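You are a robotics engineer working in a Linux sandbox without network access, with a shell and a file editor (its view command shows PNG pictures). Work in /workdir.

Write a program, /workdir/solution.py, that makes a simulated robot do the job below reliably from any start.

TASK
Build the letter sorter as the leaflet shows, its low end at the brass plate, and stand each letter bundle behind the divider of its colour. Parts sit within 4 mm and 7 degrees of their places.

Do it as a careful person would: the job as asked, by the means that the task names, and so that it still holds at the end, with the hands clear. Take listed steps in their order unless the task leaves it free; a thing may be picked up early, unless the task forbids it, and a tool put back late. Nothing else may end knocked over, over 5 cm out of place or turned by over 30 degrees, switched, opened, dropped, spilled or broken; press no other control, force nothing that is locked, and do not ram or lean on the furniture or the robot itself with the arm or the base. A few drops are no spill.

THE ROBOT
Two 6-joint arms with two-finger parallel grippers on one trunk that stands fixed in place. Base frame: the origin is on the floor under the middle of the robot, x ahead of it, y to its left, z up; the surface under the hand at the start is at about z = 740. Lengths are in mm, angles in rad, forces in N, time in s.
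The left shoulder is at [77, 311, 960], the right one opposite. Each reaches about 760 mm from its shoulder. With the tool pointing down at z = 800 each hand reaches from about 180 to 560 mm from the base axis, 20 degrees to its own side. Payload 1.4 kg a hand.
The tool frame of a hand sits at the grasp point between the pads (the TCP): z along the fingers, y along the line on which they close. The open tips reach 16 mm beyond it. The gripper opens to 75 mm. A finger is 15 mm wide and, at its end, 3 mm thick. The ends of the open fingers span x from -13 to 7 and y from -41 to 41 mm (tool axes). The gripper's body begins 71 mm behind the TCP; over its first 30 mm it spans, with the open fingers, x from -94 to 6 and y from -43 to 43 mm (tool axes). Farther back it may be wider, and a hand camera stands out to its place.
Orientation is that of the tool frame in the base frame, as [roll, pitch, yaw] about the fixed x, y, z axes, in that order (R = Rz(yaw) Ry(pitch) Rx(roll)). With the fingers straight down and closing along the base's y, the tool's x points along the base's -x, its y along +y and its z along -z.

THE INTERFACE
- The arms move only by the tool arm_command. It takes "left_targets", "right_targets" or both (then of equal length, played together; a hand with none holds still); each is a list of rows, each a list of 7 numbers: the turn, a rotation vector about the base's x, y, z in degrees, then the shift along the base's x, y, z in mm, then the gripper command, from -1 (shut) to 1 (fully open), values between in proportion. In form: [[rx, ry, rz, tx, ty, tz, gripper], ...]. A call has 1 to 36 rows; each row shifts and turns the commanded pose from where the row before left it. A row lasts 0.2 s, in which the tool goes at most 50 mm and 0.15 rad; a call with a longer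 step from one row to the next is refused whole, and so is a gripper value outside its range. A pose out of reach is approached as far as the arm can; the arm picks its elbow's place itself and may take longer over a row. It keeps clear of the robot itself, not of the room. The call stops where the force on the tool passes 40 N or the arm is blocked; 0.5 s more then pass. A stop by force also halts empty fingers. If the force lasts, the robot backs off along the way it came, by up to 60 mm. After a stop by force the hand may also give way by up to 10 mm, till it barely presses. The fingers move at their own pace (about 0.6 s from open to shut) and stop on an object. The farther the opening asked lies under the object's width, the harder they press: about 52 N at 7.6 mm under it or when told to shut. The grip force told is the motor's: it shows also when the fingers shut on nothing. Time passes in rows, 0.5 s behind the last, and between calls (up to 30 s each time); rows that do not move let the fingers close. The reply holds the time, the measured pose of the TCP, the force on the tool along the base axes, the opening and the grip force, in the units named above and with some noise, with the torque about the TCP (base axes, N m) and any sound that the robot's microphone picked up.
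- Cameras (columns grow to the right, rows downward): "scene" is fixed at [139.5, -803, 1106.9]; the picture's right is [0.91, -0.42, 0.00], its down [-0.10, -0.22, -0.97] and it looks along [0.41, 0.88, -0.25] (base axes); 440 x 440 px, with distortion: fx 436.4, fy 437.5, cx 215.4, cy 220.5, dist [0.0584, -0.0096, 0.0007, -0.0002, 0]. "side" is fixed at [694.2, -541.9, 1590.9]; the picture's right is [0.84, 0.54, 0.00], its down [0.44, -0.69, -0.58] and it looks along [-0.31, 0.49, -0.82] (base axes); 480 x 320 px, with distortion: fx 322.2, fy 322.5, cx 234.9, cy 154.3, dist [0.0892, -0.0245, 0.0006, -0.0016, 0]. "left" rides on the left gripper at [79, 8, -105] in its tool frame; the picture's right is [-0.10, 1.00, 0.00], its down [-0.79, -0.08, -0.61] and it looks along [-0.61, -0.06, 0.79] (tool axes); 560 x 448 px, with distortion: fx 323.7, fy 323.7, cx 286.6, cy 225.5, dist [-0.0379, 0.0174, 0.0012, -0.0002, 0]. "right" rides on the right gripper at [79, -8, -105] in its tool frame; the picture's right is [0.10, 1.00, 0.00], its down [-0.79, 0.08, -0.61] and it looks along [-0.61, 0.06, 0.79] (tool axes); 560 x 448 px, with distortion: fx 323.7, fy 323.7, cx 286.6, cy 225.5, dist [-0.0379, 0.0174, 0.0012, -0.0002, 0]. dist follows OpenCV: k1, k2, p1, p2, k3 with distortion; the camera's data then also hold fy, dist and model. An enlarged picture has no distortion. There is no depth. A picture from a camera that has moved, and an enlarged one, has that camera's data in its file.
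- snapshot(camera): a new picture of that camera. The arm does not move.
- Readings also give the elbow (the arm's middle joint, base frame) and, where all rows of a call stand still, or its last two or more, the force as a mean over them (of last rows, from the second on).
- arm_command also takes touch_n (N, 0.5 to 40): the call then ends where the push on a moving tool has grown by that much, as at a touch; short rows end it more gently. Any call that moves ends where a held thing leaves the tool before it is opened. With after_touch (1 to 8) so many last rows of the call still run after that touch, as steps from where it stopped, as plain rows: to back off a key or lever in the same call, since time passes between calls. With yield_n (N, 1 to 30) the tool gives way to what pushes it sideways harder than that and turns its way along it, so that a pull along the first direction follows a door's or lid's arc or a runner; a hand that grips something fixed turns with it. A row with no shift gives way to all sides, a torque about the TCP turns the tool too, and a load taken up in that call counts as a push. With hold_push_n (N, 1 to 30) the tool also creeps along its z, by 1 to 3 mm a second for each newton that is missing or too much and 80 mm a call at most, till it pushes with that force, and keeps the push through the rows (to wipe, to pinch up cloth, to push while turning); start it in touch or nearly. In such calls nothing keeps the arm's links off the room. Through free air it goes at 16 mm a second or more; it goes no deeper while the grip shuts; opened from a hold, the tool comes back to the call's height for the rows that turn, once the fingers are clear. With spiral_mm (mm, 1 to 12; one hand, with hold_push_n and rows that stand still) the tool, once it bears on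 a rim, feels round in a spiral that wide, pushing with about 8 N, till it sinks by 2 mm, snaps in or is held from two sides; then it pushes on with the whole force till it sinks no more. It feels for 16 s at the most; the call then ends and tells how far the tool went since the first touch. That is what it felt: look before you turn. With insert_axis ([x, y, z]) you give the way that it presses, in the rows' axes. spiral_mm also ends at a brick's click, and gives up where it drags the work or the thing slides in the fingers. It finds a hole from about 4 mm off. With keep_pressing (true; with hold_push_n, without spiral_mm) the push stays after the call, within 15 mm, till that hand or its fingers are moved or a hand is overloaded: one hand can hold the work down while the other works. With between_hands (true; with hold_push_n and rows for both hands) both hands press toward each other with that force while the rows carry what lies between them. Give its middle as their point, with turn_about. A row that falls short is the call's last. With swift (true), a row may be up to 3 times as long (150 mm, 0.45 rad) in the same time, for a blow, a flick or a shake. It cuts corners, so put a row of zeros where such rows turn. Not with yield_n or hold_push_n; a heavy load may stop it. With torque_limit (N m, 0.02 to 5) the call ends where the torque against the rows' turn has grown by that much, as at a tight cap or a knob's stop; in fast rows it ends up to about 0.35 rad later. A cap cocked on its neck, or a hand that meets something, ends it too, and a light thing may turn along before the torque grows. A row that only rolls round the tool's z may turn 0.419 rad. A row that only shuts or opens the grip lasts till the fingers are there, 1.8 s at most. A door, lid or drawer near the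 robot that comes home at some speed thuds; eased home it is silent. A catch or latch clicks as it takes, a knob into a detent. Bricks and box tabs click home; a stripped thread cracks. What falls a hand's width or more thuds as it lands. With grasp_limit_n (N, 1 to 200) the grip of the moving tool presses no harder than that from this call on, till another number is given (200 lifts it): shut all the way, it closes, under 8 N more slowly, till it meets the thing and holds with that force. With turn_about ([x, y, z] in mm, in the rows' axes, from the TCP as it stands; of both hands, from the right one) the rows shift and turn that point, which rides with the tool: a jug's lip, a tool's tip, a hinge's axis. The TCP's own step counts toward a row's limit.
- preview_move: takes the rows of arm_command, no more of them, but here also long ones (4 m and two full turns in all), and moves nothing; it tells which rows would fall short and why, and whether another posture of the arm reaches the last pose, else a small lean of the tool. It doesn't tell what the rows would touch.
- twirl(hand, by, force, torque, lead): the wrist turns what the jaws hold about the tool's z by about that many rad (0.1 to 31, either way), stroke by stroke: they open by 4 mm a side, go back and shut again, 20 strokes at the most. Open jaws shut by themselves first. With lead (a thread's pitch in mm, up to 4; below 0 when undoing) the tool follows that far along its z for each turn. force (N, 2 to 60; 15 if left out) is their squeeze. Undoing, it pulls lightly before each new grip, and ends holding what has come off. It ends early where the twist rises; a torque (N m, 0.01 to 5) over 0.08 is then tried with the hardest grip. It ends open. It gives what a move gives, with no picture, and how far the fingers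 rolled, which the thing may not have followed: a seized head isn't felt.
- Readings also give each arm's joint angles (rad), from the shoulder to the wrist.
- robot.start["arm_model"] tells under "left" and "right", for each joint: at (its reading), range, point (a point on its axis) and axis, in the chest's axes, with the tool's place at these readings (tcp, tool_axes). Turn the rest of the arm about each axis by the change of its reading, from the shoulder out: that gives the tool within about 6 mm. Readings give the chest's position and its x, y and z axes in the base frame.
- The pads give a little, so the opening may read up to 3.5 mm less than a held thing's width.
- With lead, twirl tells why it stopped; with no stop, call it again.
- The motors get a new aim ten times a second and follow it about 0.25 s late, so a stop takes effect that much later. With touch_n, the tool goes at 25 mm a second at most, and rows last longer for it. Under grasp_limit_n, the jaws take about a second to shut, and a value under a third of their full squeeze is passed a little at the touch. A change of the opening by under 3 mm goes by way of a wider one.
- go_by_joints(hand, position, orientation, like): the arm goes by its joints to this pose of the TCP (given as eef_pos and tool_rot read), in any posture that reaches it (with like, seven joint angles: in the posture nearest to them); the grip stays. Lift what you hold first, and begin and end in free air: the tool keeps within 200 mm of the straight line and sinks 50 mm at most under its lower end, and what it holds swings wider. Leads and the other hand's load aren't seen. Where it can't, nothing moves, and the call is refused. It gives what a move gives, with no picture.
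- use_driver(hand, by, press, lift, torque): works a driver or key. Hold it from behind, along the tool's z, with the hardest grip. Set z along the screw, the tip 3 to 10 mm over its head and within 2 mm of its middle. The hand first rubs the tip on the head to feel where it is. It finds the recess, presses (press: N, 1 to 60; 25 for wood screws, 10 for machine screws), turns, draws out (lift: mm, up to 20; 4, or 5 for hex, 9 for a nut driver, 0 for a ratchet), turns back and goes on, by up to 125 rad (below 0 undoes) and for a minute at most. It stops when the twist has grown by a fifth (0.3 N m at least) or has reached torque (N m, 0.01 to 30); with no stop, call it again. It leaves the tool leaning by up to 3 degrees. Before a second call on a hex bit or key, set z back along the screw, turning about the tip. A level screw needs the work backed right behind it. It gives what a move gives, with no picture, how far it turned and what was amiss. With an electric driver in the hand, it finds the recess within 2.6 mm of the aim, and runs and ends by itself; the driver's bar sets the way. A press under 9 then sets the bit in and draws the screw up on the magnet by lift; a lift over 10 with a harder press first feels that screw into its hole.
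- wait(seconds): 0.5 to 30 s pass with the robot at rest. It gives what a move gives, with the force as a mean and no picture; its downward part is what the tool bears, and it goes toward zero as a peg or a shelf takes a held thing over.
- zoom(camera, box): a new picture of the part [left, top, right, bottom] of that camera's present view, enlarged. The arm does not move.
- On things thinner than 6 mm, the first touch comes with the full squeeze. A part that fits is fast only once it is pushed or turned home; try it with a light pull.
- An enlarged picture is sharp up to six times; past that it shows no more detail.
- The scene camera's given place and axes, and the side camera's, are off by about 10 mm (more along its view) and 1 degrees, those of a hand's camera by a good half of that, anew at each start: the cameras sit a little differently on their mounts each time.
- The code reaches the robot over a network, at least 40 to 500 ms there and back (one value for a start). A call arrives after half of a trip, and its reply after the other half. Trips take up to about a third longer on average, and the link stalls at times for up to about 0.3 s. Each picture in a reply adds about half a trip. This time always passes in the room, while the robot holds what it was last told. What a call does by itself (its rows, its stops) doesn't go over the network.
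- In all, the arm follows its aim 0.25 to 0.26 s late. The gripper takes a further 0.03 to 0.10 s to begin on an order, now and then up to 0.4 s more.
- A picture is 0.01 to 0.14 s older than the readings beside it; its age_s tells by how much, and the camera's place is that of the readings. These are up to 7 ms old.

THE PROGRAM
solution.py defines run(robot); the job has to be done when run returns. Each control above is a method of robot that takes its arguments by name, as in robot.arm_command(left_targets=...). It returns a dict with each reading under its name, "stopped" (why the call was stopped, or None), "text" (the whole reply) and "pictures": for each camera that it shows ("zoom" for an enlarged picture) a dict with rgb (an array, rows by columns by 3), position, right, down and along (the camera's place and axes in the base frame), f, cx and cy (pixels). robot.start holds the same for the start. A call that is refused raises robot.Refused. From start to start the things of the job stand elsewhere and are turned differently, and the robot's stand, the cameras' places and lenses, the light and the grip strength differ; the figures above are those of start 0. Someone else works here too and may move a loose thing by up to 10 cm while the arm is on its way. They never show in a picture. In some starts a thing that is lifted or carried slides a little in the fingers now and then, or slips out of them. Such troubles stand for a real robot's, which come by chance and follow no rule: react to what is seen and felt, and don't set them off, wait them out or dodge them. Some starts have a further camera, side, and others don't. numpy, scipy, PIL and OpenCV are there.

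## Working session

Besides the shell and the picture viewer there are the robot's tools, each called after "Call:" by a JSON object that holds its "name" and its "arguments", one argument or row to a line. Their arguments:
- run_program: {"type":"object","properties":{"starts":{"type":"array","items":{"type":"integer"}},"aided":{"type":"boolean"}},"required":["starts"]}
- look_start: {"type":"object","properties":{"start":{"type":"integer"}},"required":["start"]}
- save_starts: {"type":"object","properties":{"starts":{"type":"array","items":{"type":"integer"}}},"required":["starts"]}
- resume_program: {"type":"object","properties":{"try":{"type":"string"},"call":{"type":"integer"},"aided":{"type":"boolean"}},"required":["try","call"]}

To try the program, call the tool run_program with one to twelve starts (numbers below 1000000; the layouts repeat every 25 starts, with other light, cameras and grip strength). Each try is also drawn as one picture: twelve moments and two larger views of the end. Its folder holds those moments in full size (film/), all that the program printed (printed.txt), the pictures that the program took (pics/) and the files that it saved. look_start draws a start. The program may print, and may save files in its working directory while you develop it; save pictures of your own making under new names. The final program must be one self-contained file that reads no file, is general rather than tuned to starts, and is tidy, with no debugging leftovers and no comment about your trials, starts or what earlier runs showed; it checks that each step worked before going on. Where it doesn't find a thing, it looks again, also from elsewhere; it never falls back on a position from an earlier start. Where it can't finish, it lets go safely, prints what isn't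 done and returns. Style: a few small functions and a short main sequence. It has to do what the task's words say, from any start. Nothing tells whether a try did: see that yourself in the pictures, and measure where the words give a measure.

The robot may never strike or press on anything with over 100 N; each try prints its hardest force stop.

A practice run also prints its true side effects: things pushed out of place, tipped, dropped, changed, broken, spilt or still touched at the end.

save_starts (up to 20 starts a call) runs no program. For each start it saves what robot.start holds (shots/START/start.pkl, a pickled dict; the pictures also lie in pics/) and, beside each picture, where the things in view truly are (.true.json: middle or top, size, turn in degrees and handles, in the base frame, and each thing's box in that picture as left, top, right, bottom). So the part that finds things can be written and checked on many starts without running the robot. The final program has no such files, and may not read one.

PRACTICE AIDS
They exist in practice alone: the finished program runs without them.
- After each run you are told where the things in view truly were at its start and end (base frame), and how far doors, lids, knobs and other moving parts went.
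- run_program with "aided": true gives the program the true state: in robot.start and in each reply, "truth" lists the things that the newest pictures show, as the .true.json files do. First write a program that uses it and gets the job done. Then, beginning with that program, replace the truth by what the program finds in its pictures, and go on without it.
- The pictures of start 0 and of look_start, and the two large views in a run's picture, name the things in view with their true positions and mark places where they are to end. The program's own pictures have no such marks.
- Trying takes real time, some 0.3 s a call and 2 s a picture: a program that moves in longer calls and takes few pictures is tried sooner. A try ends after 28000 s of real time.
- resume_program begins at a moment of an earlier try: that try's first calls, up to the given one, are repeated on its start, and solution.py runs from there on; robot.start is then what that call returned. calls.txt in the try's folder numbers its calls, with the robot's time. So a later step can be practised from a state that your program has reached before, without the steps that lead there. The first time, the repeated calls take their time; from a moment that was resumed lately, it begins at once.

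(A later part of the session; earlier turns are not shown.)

View /workdir/dev/a.png

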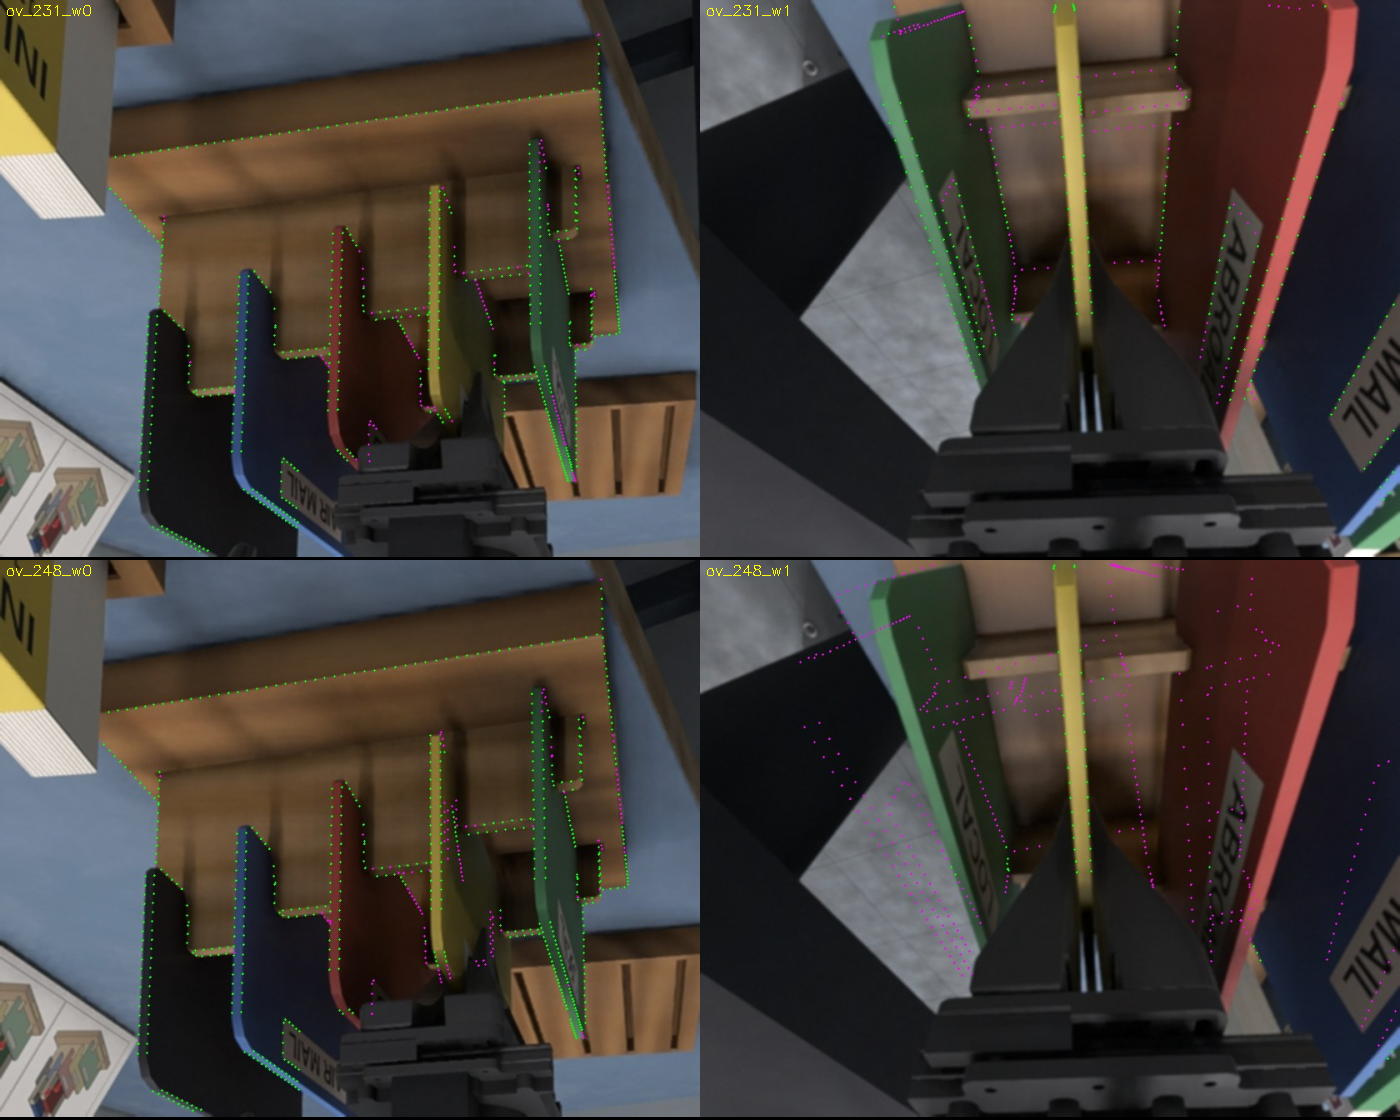

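```bash
cd /workdir; ls; wc -l src/*.py dev/*.py; cat dev/build.sh; cat src/a_geom.py src/b_vision.py
```

```text
__pycache__
dev
pics
runs
shots
solution.py
src
start0
   239 src/a_geom.py
   198 src/b_vision.py
   162 src/c_hand.py
    89 src/d_scene.py
   214 src/e_see.py
   143 src/f_plan.py
   156 src/g_handle.py
    46 src/h_fetch.py
    76 src/i_job.py
    20 dev/common.py
   125 dev/dbg.py
    14 dev/dummy.py
    32 dev/e1.py
    54 dev/e2.py
    28 dev/e3.py
    20 dev/e4.py
     9 dev/e5.py
     3 dev/ed.py
    32 dev/fake.py
    33 dev/kin_test.py
    74 dev/lib0.py
    39 dev/mkres.py
    16 dev/mont.py
     9 dev/ov.py
     6 dev/r1.py
    39 dev/r2.py
    13 dev/r3.py
     7 dev/r4.py
    17 dev/r5.py
     8 dev/r6.py
     9 dev/r7.py
    11 dev/r8.py
    23 dev/rect.py
    35 dev/res.py
    34 dev/study.py
    14 dev/t1.py
    21 dev/t10.py
     7 dev/t11.py
    14 dev/t12.py
    50 dev/t13.py
    19 dev/t14.py
    47 dev/t15.py
    18 dev/t16.py
    21 dev/t17.py
    12 dev/t2.py
    52 dev/t3.py
    37 dev/t4.py
    16 dev/t5.py
    11 dev/t6.py
    34 dev/t7.py
     8 dev/t8.py
    18 dev/t9.py
    52 dev/vt.py
  2484 total
#!/bin/bash
# usage: build.sh extra files...
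cd /workdir
cat src/[a-z]_*.py > solution.py
for f in "$@"; do echo >> solution.py; echo >> solution.py; cat dev/$f.py >> solution.py; done
python3 -m py_compile solution.py && wc -l solution.py
import re
from contextlib import suppress
from types import SimpleNamespace

import cv2
import numpy as np
from scipy.spatial.transform import Rotation

inv, norm = np.linalg.inv, np.linalg.norm
X, Y, Z = np.eye(3)
FLAT = np.array([0, 0, 1, 1, 1, 0])  # the part of a step that keeps a thing on the table


# ---------------------------------------------------------------- poses (4 x 4, mm and degrees)

def pose(place=(0, 0, 0), turn=(0, 0, 0)):
    T = np.eye(4)
    T[:3, :3] = Rotation.from_rotvec(turn, degrees=True).as_matrix()
    T[:3, 3] = place
    return T


def stepped(T, step):
    """T turned about its own origin by step[:3] and shifted by step[3:], both in the base's axes."""
    S = pose(turn=step[:3]) @ T
    S[..., :3, 3] = T[..., :3, 3] + step[3:]
    return S


def step_to(A, B):
    """The step that takes pose A to pose B."""
    return np.r_[Rotation.from_matrix(B[:3, :3] @ A[:3, :3].T).as_rotvec(degrees=True), B[:3, 3] - A[:3, 3]]


def near(A, B, distance, angle):
    step = step_to(A, B)
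    return norm(step[3:]) < distance and norm(step[:3]) < angle


def shifted(T, by):
    return pose(by) @ T


def apply(T, points):
    return np.asarray(points, float) @ T[:3, :3].T + T[:3, 3]


def bearing(v):
    return np.degrees(np.arctan2(v[1], v[0]))


def on_table(x, y, yaw):
    return pose((x, y, TABLE), Z * yaw)


def columns(rows):
    return [np.array(column) for column in zip(*rows)]


def unit(v):
    return v / np.maximum(norm(v, axis=-1, keepdims=True), 1e-9)


# ---------------------------------------------------------------- the things and their shapes

TABLE = 740
GROOVE_FLOOR, SLOT_FLOOR = 10, 8  # in the plinth and in the holders
# log(red / green), log(blue / green), and the tolerance of each
TINTS = {'table': (-.14, .15, .06, .06), 'wood': (.26, -.33, .09, .14), 'rail': (.25, -.34, .11, .15),
         'red': (.66, -.13, .2, .14), 'green': (-.39, -.33, .15, .12), 'yellow': (.11, -.68, .08, .19),
         'blue': (-.24, .29, .13, .14), 'black': (0, .08, .13, .13), 'paper': (.01, -.07, .09, .1),
         'finger': (0, 0, .3, .35)}
STUFF = list(TINTS)
TABLE_COLOUR = 130 * np.exp([TINTS['table'][0], 0, TINTS['table'][1]])
SLOT_X, STEP_Z = np.arange(-80, 81, 40), np.arange(42, 99, 14)  # a rail's slots, and the height of the step before each
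BAND = 40  # half the width of a bundle's coloured band
BOARD_SLOTS, BOARD_KIT = np.arange(-3, 4) * 37, ['yellow', 'blue', 'black', 'green', 'red']  # the rails follow
LETTER_SLOTS, LETTER_KIT = np.arange(-1.5, 2) * 58, ['yellow', 'blue', 'green', 'red']
LEAFLET = ['green', 'yellow', 'red', 'blue', 'black']  # the dividers, from the low end up
DIVIDER_ORDER, BUNDLE_ORDER = ['black', 'blue', 'red', 'green', 'yellow'], ['red', 'blue', 'green', 'yellow']


class Shape:
    """A solid as boxes (to hide or hit things), coloured spots (to find it) and edge samples (to fit it).

    A spot is a point, its normal and its stuff. A sample is a point, a direction, the normals and the stuffs of its
    faces a and b, whether it shows between them, and its length. Seen from outside, a lies left of the direction.
    """

    def __init__(self):
        self.boxes, self.spots, self.samples = np.zeros((0, 2, 3)), np.zeros((0, 7)), np.zeros((0, 16))

    def box(self, low, high, stuff=None):
        low, high = np.sort([low, high], axis=0)
        self.boxes = np.r_[self.boxes, [[low, high]]]
        for normal in (X, -X, Y, -Y, Z) if stuff else ():
            self.patch(np.where(normal > 0, high, low), np.where(normal < 0, low, high), normal, stuff)

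    def patch(self, low, high, normal, stuff, pitch=18):
        counts = np.round(np.subtract(high, low) / pitch).astype(int) + np.equal(low, high)
        points = low + np.subtract(high, low) * (np.indices(counts).reshape(3, -1).T + .5) / np.maximum(counts, 1)
        self.spots = np.r_[self.spots, np.c_[points, np.tile([*normal, STUFF.index(stuff)], (len(points), 1))]]

    def edge(self, p, q, a, b, stuff, other=None, crease=True, pitch=4):
        """An edge between faces with the normals a and b; with other, a border of paint on one face."""
        p, q = np.array(p, float), np.array(q, float)
        if np.cross(a, b) @ (q - p) < -1e-6:
            p, q = q, p
        count = max(2, round(norm(q - p) / pitch))
        rest = np.r_[unit(q - p), a, b, STUFF.index(stuff), STUFF.index(other or stuff), crease, min(4, norm(q - p) / count)]
        points = p + np.outer((np.arange(count) + .5) / count, q - p)
        self.samples = np.r_[self.samples, np.c_[points, np.tile(rest, (count, 1))]]

    def prism(self, outline, half, stuff):
        """A board of thickness 2 * half with an anticlockwise outline in x and z."""
        points = np.array([(x, 0, z) for x, z in outline], float)
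        sides = np.roll(points, -1, axis=0) - points
        normals = unit(np.cross(Y, sides))
        for i, (p, side, out) in enumerate(zip(points, sides, normals)):
            if norm(side) > 7:
                for sign in (-1, 1):
                    self.edge(p + sign * half * Y, p + side + sign * half * Y, out, sign * Y, stuff)
            if np.cross(sides[i - 1], side) @ Y < 0:
                self.edge(p - half * Y, p + half * Y, normals[i - 1], out, stuff, crease=normals[i - 1] @ out < .1)


def base_shape(length, width, height, slots, halves, slot_length, across):
    """A wooden base with chamfered slots, of the given half widths and distances from its middle along the axis across."""
    shape, corner, top = Shape(), np.array([length / 2, width / 2, 0]), height * Z
    shape.box(-corner, corner + top - 2 * Z, 'wood')
    for out in (X, Y, -X, -Y):
        along = np.cross(Z, out)
        p, q = (out - along) * corner, (out + along) * corner
        shape.edge(p + top, q + top, out, Z, 'wood')
        shape.edge(q, q + top, out, along, 'wood')
        shape.patch(*np.sort([p + 12 * out, q + 12 * out], axis=0), Z, 'table', pitch=9)
    reach = np.cross(across, Z) * slot_length / 2
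    for at, slot_half in zip(slots, halves):
        for sign in (-1, 1):
            lip = (at + sign * slot_half) * across + top - 1.5 * Z
            shape.edge(lip - reach, lip + reach, unit(Z - sign * across), -sign * across, 'wood', pitch=8)
            end = at * across + sign * reach + top
            shape.edge(end - across * slot_half, end + across * slot_half, Z, -sign * unit(reach), 'wood')
    return shape


def rail_shape():
    """A rail with its low end at -x."""
    shape = Shape()
    outline = [(-94, 2), (-92, 0), (92, 0), (94, 2)]
    ends = np.r_[-94, np.c_[SLOT_X - 2.6, SLOT_X + 2.6].ravel(), 94].reshape(6, 2)
    for i in range(5, -1, -1):
        (left, right), top = ends[i], STEP_Z[min(i, 4)]
        outline += [(right, top - 2), (right - 2, top), (left + 2, top), (left, top - 2)]
        shape.box((left, -3, 0), (right, 3, top), 'rail')
        if i:
            outline += [(left, STEP_Z[i - 1] - 14), (left - 5.2, STEP_Z[i - 1] - 14)]
            shape.box((left - 7, -3, 0), (left + 2, 3, STEP_Z[i - 1] - 14))
    shape.prism(outline, 3, 'rail')
    return shape


def divider_shape(colour):
    shape = Shape()
    notch = [(-6.6, 0), (-3.6, 3), (-3.6, 12), (3.6, 12), (3.6, 3), (6.6, 0)]
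    corner = [(70 + 10 * np.cos(a), 82 + 10 * np.sin(a)) for a in np.linspace(0, np.pi / 2, 5)]
    outline = [(-80, 3), (-77, 0)] + [(x + at, z) for at in (-50, 50) for x, z in notch] + [(77, 0), (80, 3)]
    shape.prism(outline + corner + [(-x, z) for x, z in corner[::-1]], 2, colour)
    shape.box((-80, -2, 0), (80, 2, 92), colour)
    if colour != 'black':
        shape.spots[(abs(shape.spots[:, 0]) < 40) & (shape.spots[:, 2] > 68), 6] = STUFF.index('paper')
        for sign in (-1, 1):
            label = [(sign * x, -2 * sign, z) for x, z in ((-40, 68), (40, 68), (40, 86), (-40, 86))]
            for i in range(4):
                shape.edge(label[i - 1], label[i], -sign * Y, -sign * Y, 'paper', colour)
    return shape


def bundle_shape(colour):
    shape = Shape()
    shape.prism([(-70, 0), (70, 0), (70, 90), (-70, 90)], 11, 'paper')
    shape.box((-70, -11, 0), (70, 11, 90), 'paper')
    shape.samples[abs(shape.samples[:, 0]) < BAND, 12:14] = STUFF.index(colour)
    shape.spots[abs(shape.spots[:, 0]) < BAND, 6] = STUFF.index(colour)
    for sign in (-1, 1):
        loop = [(sign * BAND, sign * y, z) for y, z in ((-11, 0), (-11, 90), (11, 90), (11, 0))]
        for i, out in enumerate((-sign * Y, Z, sign * Y)):
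            shape.edge(loop[i], loop[i + 1], out, out, colour, 'paper')
    return shape


def hand_shape(opening):
    """Fingers, body and wrist in the tool frame."""
    shape = Shape()
    for sign in (-1, 1):
        for tip, root, back, thick in ((16, 7, -14, 3.6), (7, 0, -19, 5), (0, -14, -29, 8), (-14, -22, -35, 10.5),
                                       (-22, -30, -41, 13.5), (-30, -36, -46, 16), (-36, -58, -70, 25)):
            shape.box((back, sign * (opening / 2 - 1), root), (9, sign * (opening / 2 + thick), tip))
    shape.box((-94, -50, -101), (6, 50, -58))
    shape.box((-78, -34, -275), (-10, 34, -101))
    return shape


def finger_outlines():
    """The outlines of the open fingers as their hand's camera sees them, in the tool frame."""
    shape, toward = Shape(), unit(X - Z)
    outline = np.array([(8, 57.5, -46.5), (8, 44.1, -14.5), (8, 41.5, .5), (8, 38.5, 14.5), (8, 37.5, 14.5),
                        (-5.5, 37.5, 14.5), (-21.1, 37.5, -5.5), (-34.6, 37.5, -26.5)])
    for line in (outline[::-1], outline * (1, -1, 1)):
        for p, q in zip(line, line[1:]):
            shape.edge(p, q, toward, -toward, 'finger')
    return shape


def first_hit(eye, points, solids):
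    """The share of the way from the eye to each point at which one of the solids, a list of (shape, pose), is met."""
    first = np.full(len(points), np.inf)
    for shape, T in solids:
        start = apply(inv(T), eye)
        ray = apply(inv(T), points)[:, None] - start
        ray[abs(ray) < 1e-6] = 1e-6
        low, high = (shape.boxes[:, 0] + .4 - start) / ray, (shape.boxes[:, 1] - .4 - start) / ray
        enter, leave = np.minimum(low, high).max(-1), np.maximum(low, high).min(-1)
        first = np.minimum(first, np.where((enter < leave) & (enter > 0), enter, np.inf).min(-1))
    return first


def pierced(eye, points, solids):
    return first_hit(eye, points, solids) < 1


def clearance(points, solids):
    """The distance of each point from the solids, below zero inside."""
    gap = np.inf
    for shape, T in solids:
        local = apply(inv(T), points)[..., None, :]
        outside = np.maximum(shape.boxes[:, 0] - local, local - shape.boxes[:, 1])
        gap = np.minimum(gap, (norm(np.maximum(outside, 0), axis=-1) + np.minimum(outside.max(-1), 0)).min(-1))
    return gap


# ---------------------------------------------------------------- fitting shapes to pictures

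def camera_pose(picture):
    T = pose(picture['position'])
    T[:3, :3] = Rotation.from_matrix(np.c_[picture['right'], picture['down'], picture['along']]).as_matrix()
    return T


def tint(rgb):
    logs = np.log(rgb + 4)
    return logs[..., [0, 2]] - logs[..., [1]]


def likeness(rgb, stuff):
    """How much colours look like the stuff (an index into STUFF), from 0 to 1."""
    model = np.array(list(TINTS.values()), np.float32)[stuff]
    return np.exp(-.5 * (((tint(rgb) - model[..., :2]) / model[..., 2:]) ** 2).sum(-1))


class View:
    """An undistorted picture with the pose T of its camera, and the solids that ride on the camera."""

    def __init__(self, picture, T, balance=1, riders=()):
        self.rgb = cv2.GaussianBlur(picture['rgb'].astype(np.float32), (0, 0), .6) * np.float32(balance)
        self.f, self.centre, self.T = picture['f'], np.array([picture['cx'], picture['cy']]), T
        self.size, self.riders = np.array(self.rgb.shape[1::-1]), riders

    def project(self, points):
        local = apply(inv(self.T), points)
        return local[..., :2] / np.maximum(local[..., 2:], 1) * self.f + self.centre

    def inside(self, pixels):
        return ((pixels > 3) & (pixels < self.size - 4)).all(-1)

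    def hidden(self, points, solids):
        return pierced(self.T[:3, 3], points, [(shape, self.T @ T) for shape, T in self.riders] + solids)

    def coarse(self):
        """For cells of four pixels square: their likeness to each stuff, and their points at a depth of 1 mm."""
        small = cv2.resize(self.rgb, None, fx=.25, fy=.25, interpolation=cv2.INTER_AREA)
        pixels = np.indices(small.shape[:2]).reshape(2, -1).T[:, ::-1] * 4 + 1.5
        points = apply(self.T, np.c_[(pixels - self.centre) / self.f, np.ones(len(pixels))])
        return np.stack([likeness(small, stuff).ravel() for stuff in range(len(STUFF))]), points

    def cells(self, points):
        """The coarse cells that show the points; for those outside the picture, the last cell."""
        pixels = self.project(points)
        return np.where(self.inside(pixels), pixels.astype(int) // 4 @ (1, round(self.size[0] / 4)), -1)

    def colours(self, pixels):
        pixels = pixels.astype(np.float32)
        return cv2.remap(self.rgb, pixels[..., 0], pixels[..., 1], cv2.INTER_LINEAR, borderMode=cv2.BORDER_REPLICATE)


def visible_edges(view, shape, T, solids):
    """The edge samples of a shape at T that the view should show, in the base frame."""
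    s = shape.samples.copy()
    s[:, :3] = apply(T, s[:, :3])
    s[:, 3:12] = (s[:, 3:12].reshape(-1, 3) @ T[:3, :3].T).reshape(-1, 9)
    grazing = np.where((s[:, 6:9] == s[:, 9:12]).all(1, keepdims=True), .2, .05)
    facing = np.einsum('nfk,nk->nf', s[:, 6:12].reshape(-1, 2, 3), unit(view.T[:3, 3] - s[:, :3])) > grazing
    keep = facing.any(1) & (~facing.all(1) | (s[:, 14] > 0)) & view.inside(view.project(s[:, :3]))
    keep[keep] = ~view.hidden(s[keep, :3], solids)
    return np.c_[s[keep], facing[keep]]


def edge_candidates(view, s, radius):
    """Across each sample: the offsets (px) and strengths of the likeliest edges, and px per mm of motion."""
    pixel = view.project(s[:, :3])
    along = view.project(s[:, :3] + s[:, 3:6]) - pixel
    length, along = norm(along, axis=1) * s[:, 15], unit(along)
    across = along[:, ::-1] * (1, -1)
    line = pixel[:, None] + np.arange(-radius - 4, radius + 5)[:, None] * across[:, None]
    rgb = sum(view.colours(line + k * along[:, None]) for k in (-1, 0, 1)) / 3
    change = rgb[:, 3:-1] - rgb[:, 1:-3]
    slope = np.sqrt(change.mean(-1) ** 2 + 4 * change.var(-1))
    before, here, after = slope[:, 1:-3], slope[:, 2:-2], slope[:, 3:-1]
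    peak = (here > before) & (here >= after) & view.inside(line[:, 4:-4])
    offset = np.arange(-radius, radius + 1) + .5 * (before - after) / np.minimum(before - 2 * here + after, -1e-6)
    side_a, side_b = rgb[:, 6:-2], rgb[:, 2:-6]
    contrast = (here / (rgb[:, 4:-4].mean(-1) + 15)) ** 2
    strength = peak * contrast / (contrast + .008)
    stuff, facing = s[:, 12:14].astype(int), s[:, 16:18] > 0
    for face, (near, far) in enumerate(((side_a, rgb[:, 8:]), (side_b, rgb[:, :-8]))):
        alike = np.maximum(likeness(near, stuff[:, [face]]), .7 * likeness(far, stuff[:, [face]]))
        strength *= np.where(facing[:, [face]], .1 + .9 * alike, 1)
    # Between two faces of one colour, the one that faces upward is the brighter.
    upward = np.where(facing.all(1), s[:, 8] - s[:, 11], (facing[:, 0] & (s[:, 8] > .6)) * 1. - (facing[:, 1] & (s[:, 11] > .6)))
    darker = (side_a - side_b).sum(-1) * (upward * (abs(upward) > .5))[:, None] < 0
    strength *= np.where(darker & (norm(tint(side_a) - tint(side_b), axis=-1) < .25), .2, 1)
    best = np.argsort(-strength, axis=1)[:, :min(8, 2 + radius // 3)]
    gradient = np.stack([((view.project(s[:, :3] + .01 * axis) - pixel) * across).sum(1) * 100 for axis in (X, Y, Z)], 1)
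    offset = np.take_along_axis(np.where(peak, offset, 1e3), best, 1)
    return offset, np.take_along_axis(strength, best, 1), gradient, np.minimum(length / 4, 1)


def motion_rows(points, gradient, T):
    """Px of edge motion per degree and mm that the pose T, which carries the points, moves in its own axes."""
    return np.c_[np.radians(np.cross(points - T[:3, 3], gradient)) @ T[:3, :3], gradient @ T[:3, :3]]


def solve(J, offset, strength, weight, stiffness, pull, starts, widths):
    """The step that best lays the samples on candidate edges, searched from many starts with narrowing windows."""
    steps = starts
    for width in widths:
        miss = offset - (steps @ J.T)[..., None]
        match = strength / (1 + (miss / width) ** 2) ** 2
        choice = match.argmax(-1)[..., None]
        miss, match = (np.take_along_axis(v, choice, -1)[..., 0] for v in (miss, match))
        score = match @ weight - .1 * (((steps @ stiffness) - 2 * pull) * steps).sum(1)
        w = match * weight / max(1, width / 2) ** 2
        normal = (J.T * w[:, None]) @ J + stiffness
        steps = steps + np.linalg.solve(normal, ((w * miss) @ J + pull - steps @ stiffness)[..., None])[..., 0]
    return steps[score.argmax()]


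def own_step(T, other):
    """The turn and shift from T to the other pose, in T's own axes."""
    return step_to(np.eye(4), inv(T) @ other)


def belief_terms(free, beliefs):
    """Normal equations of the beliefs: (thing, expected pose, spread, what it rides on or None)."""
    stiffness, pull = np.zeros((6 * len(free),) * 2), np.zeros(6 * len(free))
    for thing, expected, spread, carrier in beliefs:
        rows = np.zeros((6, len(free), 6))
        rows[:, free.index(thing)] = np.eye(6)
        if carrier in free:
            R, lever = expected[:3, :3].T, np.radians(np.cross(np.eye(3), expected[:3, 3])).T
            rows[:, free.index(carrier)] = -np.block([[R, 0 * R], [R @ lever, R]])
        rows = rows.reshape(6, -1) / np.c_[list(spread)]
        stiffness += rows.T @ rows
        pull += rows.T @ (own_step(thing.T, expected if carrier is None else carrier.T @ expected) / spread)
    return stiffness, pull


def fit(views, things, solids, beliefs, radii):
    """Moves the views and things that the beliefs name until the things' edges lie on those in the pictures.

    One round for each search radius (px). Notes each thing's share of matched edges, and returns that of all.
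    """
    free = list(dict.fromkeys(belief[0] for belief in beliefs))
    random, blocks = np.random.default_rng(0), []
    for thing in things:
        thing.share = 0
    for radius in radii:
        blocks, owner = [], []
        for view in views:
            for index, thing in enumerate(things):
                s = visible_edges(view, thing.shape, thing.T, [(solid.shape, solid.T) for solid in solids])
                if len(s):
                    offset, strength, gradient, weight = edge_candidates(view, s, radius)
                    J = np.zeros((len(s), len(free), 6))
                    for mover, sign in ((thing, 1), (view, -1)):
                        if mover in free:
                            J[:, free.index(mover)] = sign * motion_rows(s[:, :3], gradient, mover.T)
                    blocks.append((J.reshape(len(s), -1), offset, strength, weight))
                    owner += [index] * len(s)
        if not blocks:
            break
        J, offset, strength, weight = (np.concatenate(column) for column in zip(*blocks))
        stiffness, pull = belief_terms(free, beliefs)
        starts, some, widths = np.zeros((1, len(pull))), slice(None), [2.5, 2, 1.5, 1.5, 1.5, 1.5]
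        if radius > 5:
            spread = inv(stiffness + J.T @ J / len(J) / (radius / 3) ** 2)
            starts = random.multivariate_normal(starts[0], spread, 4 * radius) * np.c_[np.linspace(0, 1.3, 4 * radius)]
            some = slice(None, None, 1 + len(J) // 600)
            widths = list(np.geomspace(radius / 5 + 1, 2, 9)) + [2, 2]
        step = solve(J[some], offset[some], strength[some], weight[some], stiffness, pull, starts, widths)
        for mover, own in zip(free, step.reshape(-1, 6)):
            mover.T = mover.T @ pose(own[3:], own[:3])
    if not blocks:
        return 0
    matched = ((abs(offset - (J @ step)[:, None]) < 1.3) & (strength > .15)).any(1) * weight
    hits, counts = (np.bincount(owner, values, len(things)) for values in (matched, weight))
    for thing, share in zip(things, hits / (counts + 3)):
        thing.share = share
    return hits.sum() / (counts.sum() + 10)


def place_all(movers, poses):
    for mover, T in zip(movers, poses):
        mover.T = T


def best_fit(view, things, solids, belief, *rounds):
    """Fits the one mover of the belief with each list of radii in turn, till most edges match, and keeps the best."""
    mover, trials = belief[0], []
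    start = mover.T
    for radii in rounds:
        mover.T = start
        trials.append((fit([view], things, solids, [belief], radii), mover.T))
        if trials[-1][0] > .85:
            break
    share, mover.T = max(trials, key=lambda trial: trial[0])
    return share
```

```bash
cd /workdir; cat src/c_hand.py src/d_scene.py
```

```text
# ---------------------------------------------------------------- the hands

DOWN = pose(turn=180 * Y)  # fingers down, camera toward the robot
UPPER_ARM, FOREARM = 264, 252.2
HAND_CORNERS = np.array([(x, y, z) for x, z in ((0, 16), (-94, -58), (95, -90)) for y in (-40, 40)])


class Trouble(Exception):
    """A step has not worked."""


def posture(shoulder, T):
    """How far (mm) tool poses lie within an arm's reach, and the swing, pitch, lean and roll (degrees) that they take."""
    wrist = T[..., :3, 3] + T[..., :3, :3] @ (-44, 0, -166.3) - shoulder
    swing = np.arctan2(wrist[..., 1], wrist[..., 0])
    cos, sin = np.cos(swing)[..., None], np.sin(swing)[..., None]
    x, y, up = (T[..., i, :3] * (-1, 1, -1) for i in range(3))
    ahead, aside = cos * x + sin * y, cos * y - sin * x
    pitch, roll = np.arctan2(ahead[..., 2], up[..., 2]), np.arctan2(aside[..., 0], aside[..., 1])
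    out, high = norm(wrist[..., :2], axis=-1) + 74 * np.sin(pitch) - 20, wrist[..., 2] + 74 * np.cos(pitch)
    span = np.hypot(out, high)
    elbow = np.arccos(np.clip((span ** 2 - UPPER_ARM ** 2 - FOREARM ** 2) / (2 * UPPER_ARM * FOREARM), -1, 1))
    lift = np.arctan2(out, high) - np.arctan2(FOREARM * np.sin(elbow), UPPER_ARM + FOREARM * np.cos(elbow))
    bend = pitch + 2.9 - lift - elbow
    margins = [511 - span, span - 200, out - 60, 200 * (1.46 - abs(bend))]
    return np.min(margins, axis=0), np.degrees([swing, pitch, -np.arcsin(aside[..., 2].clip(-1, 1)), roll])


class Hand:
    """One arm. Its tool is told to be at aim and read to be at read; the pictures show it at T."""

    def __init__(self, robot, name):
        self.robot, self.name, self.side = robot, name, 1 if name == 'left' else -1
        self.shoulder = np.array([60, 300 * self.side, 960])
        self.error, self.balance, self.opening = np.zeros(6), np.ones(3), 75
        self.part = self.hold = None  # what it carries, and that thing's pose in the tool frame
        self.note(robot.start)
        self.aim, self.lens = self.read, robot.start['pictures'][name]
        self.given_mount = self.mount = inv(self.read) @ camera_pose(self.lens)

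    @property
    def T(self):
        return stepped(self.read, self.error)

    def note(self, reply):
        self.read = pose(reply[f'{self.name}_eef_pos'])
        self.read[:3, :3] = Rotation.from_euler('xyz', reply[f'{self.name}_tool_rot']).as_matrix()
        self.width, self.force = reply[f'{self.name}_gripper_width'], reply[f'{self.name}_ft_force']
        self.shape = hand_shape(self.width)
        self.carry_along()

    def seen_from(self, view):
        self.error = step_to(self.read, view.T @ inv(self.mount))
        self.carry_along()

    def carry_along(self):
        if self.part:
            self.part.T = self.T @ self.hold

    def posture(self, T):
        return posture(self.shoulder, stepped(T, -self.error))

    def reach(self, T):
        margin, (_, _, lean, roll) = self.posture(T)
        return np.min([margin, 7 * (113 - abs(roll)), 7 * (70 - abs(lean))], axis=0)

    def outline(self):
        """The points of the tool frame that may hang lowest."""
        return np.r_[HAND_CORNERS, apply(self.hold, self.part.corners)] if self.part else HAND_CORNERS

    def eased(self, T, margin=0):
        """T, leaned out or in about the foot of what it carries as far as it takes to bring it into reach."""
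        foot, outline = apply(T, self.hold[:3, 3] if self.part else 16 * Z), self.outline()
        axis, floor = unit(np.cross(foot - self.shoulder, Z)), apply(T, outline)[:, 2].min()
        trials = []
        for lean in sorted(np.r_[-20:6:.5, 6:60:2], key=abs):
            leaned = pose(foot, axis * lean) @ shifted(T, -foot)
            trials.append(shifted(leaned, Z * (floor - apply(leaned, outline)[:, 2].min())))
            if self.posture(trials[-1])[0] > margin:
                break
        return trials[self.posture(np.array(trials))[0].argmax()]

    def command(self, steps):
        rows = [[*map(float, step), self.opening / 37.5 - 1] for step in steps]
        reply = self.robot.arm_command(**{f'{self.name}_targets': rows})
        self.note(reply)
        if reply['stopped']:
            self.aim = self.read
            raise Trouble(f'the {self.name} hand was {reply["stopped"].split(";")[0]}')
        short = re.search(rf'{self.name} hand out of reach.*?row (\d+)', reply['text'])
        for step in steps[:short and int(short[1])]:
            self.aim = stepped(self.aim, step)
        if short:
            self.relax(pace=30)
            raise Trouble(f'the {self.name} arm has come to the end of its reach')

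    def follow(self, poses, pace):
        """Moves by the steps from one pose to the next, at pace (mm a row)."""
        steps, readings = [], [stepped(T, -self.error) for T in poses]
        for step in map(step_to, [self.read] + readings, readings):
            count = int(np.ceil(max(norm(step[3:]), 4 * norm(step[:3]), .1) / pace))
            steps += [step / count] * count
        for chunk in np.array_split(steps + [np.zeros(6)], len(steps) // 36 + 1):
            self.command(chunk)

    def relax(self, pace=8):
        """Takes the aim back to where the tool is, so that the soft joints no longer pull."""
        self.follow([stepped(stepped(self.read, step_to(self.aim, self.read)), self.error)], pace)

    def go(self, *goals, pace=10):
        """Moves straight from one goal to the next."""
        path = []
        for start, goal in zip((self.T,) + goals, goals):
            step = step_to(start, goal)
            path += [stepped(start, step * share) for share in np.linspace(0, 1, 2 + int(norm(step[3:]) / 20))[1:]]
        self.follow([self.eased(T) for T in path], pace)

    def raised(self, T, height):
        return shifted(T, Z * max(0, height - apply(T, self.outline())[:, 2].min()))

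    def travel(self, goal, height):
        """Moves up, and across to above the goal, with everything that it carries above height."""
        rise = self.raised(self.T, height)[2, 3] - self.T[2, 3]
        path = [shifted(self.T, Z * up) for up in np.linspace(0, rise, 1 + int(np.ceil(rise / 20)))]
        start, end = (np.r_[T[:3, 3], posture(self.shoulder, T)[1]] for T in (self.T, goal))
        count = 2 + int(max(norm((end - start)[:3]), 4 * norm((end - start)[3:])) / 26)
        for *place, swing, pitch, lean, roll in np.linspace(start, end, count):
            T = pose(place, swing * Z) @ pose(turn=pitch * Y) @ pose(turn=lean * X) @ pose(turn=roll * Z) @ DOWN
            path.append(self.raised(T, height))
        path = [self.eased(T, margin=min(index, 8)) for index, T in enumerate(path)]
        self.follow(path, pace=30)
        if not near(self.T, path[-1], 20, 6):
            self.relax()
            raise Trouble(f'the {self.name} hand has been held up on its way')
        self.aim = self.read

    def grip(self, opening):
        """Opens or shuts the fingers and returns how wide they then stand."""
        self.opening = opening
        self.command(np.zeros((3, 6)))
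        return self.width

    def look(self, focus=None):
        """A view through the hand's camera, enlarged on the points in focus."""
        whole = View(self.lens, self.T @ self.mount)
        box = np.array([(0, 0), whole.size])
        if focus is not None:
            pixels = whole.project(focus)
            box = np.clip([pixels.min(0) - 15, pixels.max(0) + 15], [[0], [80]], whole.size - [[80], [0]])
        picture = self.robot.zoom(camera=self.name, box=box.ravel().tolist())['pictures']['zoom']
        self.read = camera_pose(picture) @ inv(self.given_mount)
        return View(picture, self.T @ self.mount, self.balance, [(self.shape, inv(self.mount))])

    def aimed(self, eye, target):
        """The tool pose with the camera at eye that shows the target in the open, beyond the fingertips."""
        along = unit(np.subtract(target, eye))
        right = unit(np.cross(Z, along))
        camera = pose(eye)
        camera[:3, :3] = np.c_[right, np.cross(along, right), along]
        return camera @ pose(turn=-17 * X) @ inv(self.mount)


# ---------------------------------------------------------------- the scene

# For each kind of thing: how far under its top it is gripped, how wide the fingers stand around it when they take it
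# and when they let go, and the heights above its place at which it is lined up, each with the miss that is allowed.
KINDS = {'rail': (32, 24, 18, ((45, 4), (20, 1.4))), 'divider': (32, 22, 16, ((65, 4), (45, 1.4))),
         'bundle': (14, 40, 26, ((80, 2.5), (14, 1.5))), 'plinth': (-4, 52, 50, ()), 'holder': (0, 0, 0, ())}
PINCH_WIDTH = {'rail': 56, 'divider': 26.4, 'plinth': 42.4}  # a rail's second step, the tab beside a notch, a groove's wall


class Thing:
    """A base, or a part that stands in a base at the pose seat and belongs at the pose place on the plinth."""

    def __init__(self, name, shape, base=None, seat=np.eye(4), place=None):
        self.name, self.shape, self.base, self.seat, self.place = name, shape, base, seat, place
        self.T, self.dragged, self.kind = on_table(5000, 0, 0) @ seat, np.zeros(3), name.split()[-1]
        self.share = 0  # of its edges, in the last view that it was fitted to
        self.slot, self.loose = seat, False  # its first seat, and whether it has fallen and lies about
        self.depth, self.wide, self.release, self.hovers = KINDS[self.kind]
        low, high = shape.boxes[:, 0].min(0), shape.boxes[:, 1].max(0)
        self.size, self.corners = high - low, low + (high - low) * np.indices((2, 2, 2)).reshape(3, -1).T

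    def opening(self):
        """How wide the fingers stand as they come down around it."""
        return self.release if self.base and self.base.kind == 'plinth' else self.wide

    def width(self, grip):
        """How far apart it keeps the fingers: by its thickness, or where they pinch it across its edges."""
        return self.size[1] if abs(grip[1, 1]) > .5 else PINCH_WIDTH[self.kind]


def solids_of(things):
    return [(thing.shape, thing.T) for thing in things]


class Scene:
    """The hands, the three bases, and the parts in the order in which they are put in."""

    def __init__(self, robot):
        self.hands = [Hand(robot, 'left'), Hand(robot, 'right')]
        self.plinth = Thing('plinth', base_shape(190, 212, 24, (-50, 50), [3.6] * 2, 189.2, X))
        boards = Thing('board holder', base_shape(206, 255.4, 22, BOARD_SLOTS, [2.8] * 5 + [3.7] * 2, 191, Y))
        letters = Thing('letter holder', base_shape(164, 224, 26, LETTER_SLOTS, [12.6] * 4, 147, Y))
        self.holders, self.bases, self.parts = [boards, letters], [boards, letters, self.plinth], []
        self.front = self.arranged = None  # the table's near edge, and where the plinth was last found to stand well
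        self.troubles, self.random = 0, np.random.default_rng(0)
        for name, slot, side in (('first rail', 6, -1), ('second rail', 5, 1)):
            seat, place = pose((0, BOARD_SLOTS[slot], SLOT_FLOOR)), pose((50 * side, 0, GROOVE_FLOOR), 90 * Z)
            self.parts.append(Thing(name, rail_shape(), boards, seat, place))
        for colour in DIVIDER_ORDER:
            i, seat = LEAFLET.index(colour), pose((0, BOARD_SLOTS[BOARD_KIT.index(colour)], SLOT_FLOOR))
            place = pose((0, SLOT_X[i], GROOVE_FLOOR + STEP_Z[i] - 26))
            self.parts.append(Thing(f'{colour} divider', divider_shape(colour), boards, seat, place))
        for colour in BUNDLE_ORDER:
            i, seat = LEAFLET.index(colour), pose((0, LETTER_SLOTS[LETTER_KIT.index(colour)], SLOT_FLOOR))
            place = pose((0, SLOT_X[i] + 20, GROOVE_FLOOR + STEP_Z[i + 1]))
            self.parts.append(Thing(f'{colour} bundle', bundle_shape(colour), letters, seat, place))
        self.things = self.bases + self.parts

    def group(self, base):
        return [base] + [part for part in self.parts if part.base is base]

    def move(self, base, T):
        change = T @ inv(base.T)
        for thing in self.group(base):
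            thing.T = change @ thing.T

    def headroom(self):
        """A height above which nothing is in the way."""
        return 30 + max(apply(part.T, part.corners)[:, 2].max() for part in self.parts if part.base)

    def table(self):
        shape = Shape()
        shape.box((self.front, -700, TABLE - 30), (690, 700, TABLE))
        return shape, np.eye(4)

    def shuffled(self, cost, spread):
        """Costs of choices, with some chance in them for each trouble in a row, so that a retry goes another way."""
        return cost + self.troubles * spread * self.random.random(len(cost))

    def hand_for(self, part):
        return next((hand for hand in self.hands if hand.part is part), self.hands[part.kind == 'bundle'])

    def holder_of(self, part):
        return self.holders[part.kind == 'bundle']

    def other(self, hand):
        return self.hands[hand is self.hands[0]]
```

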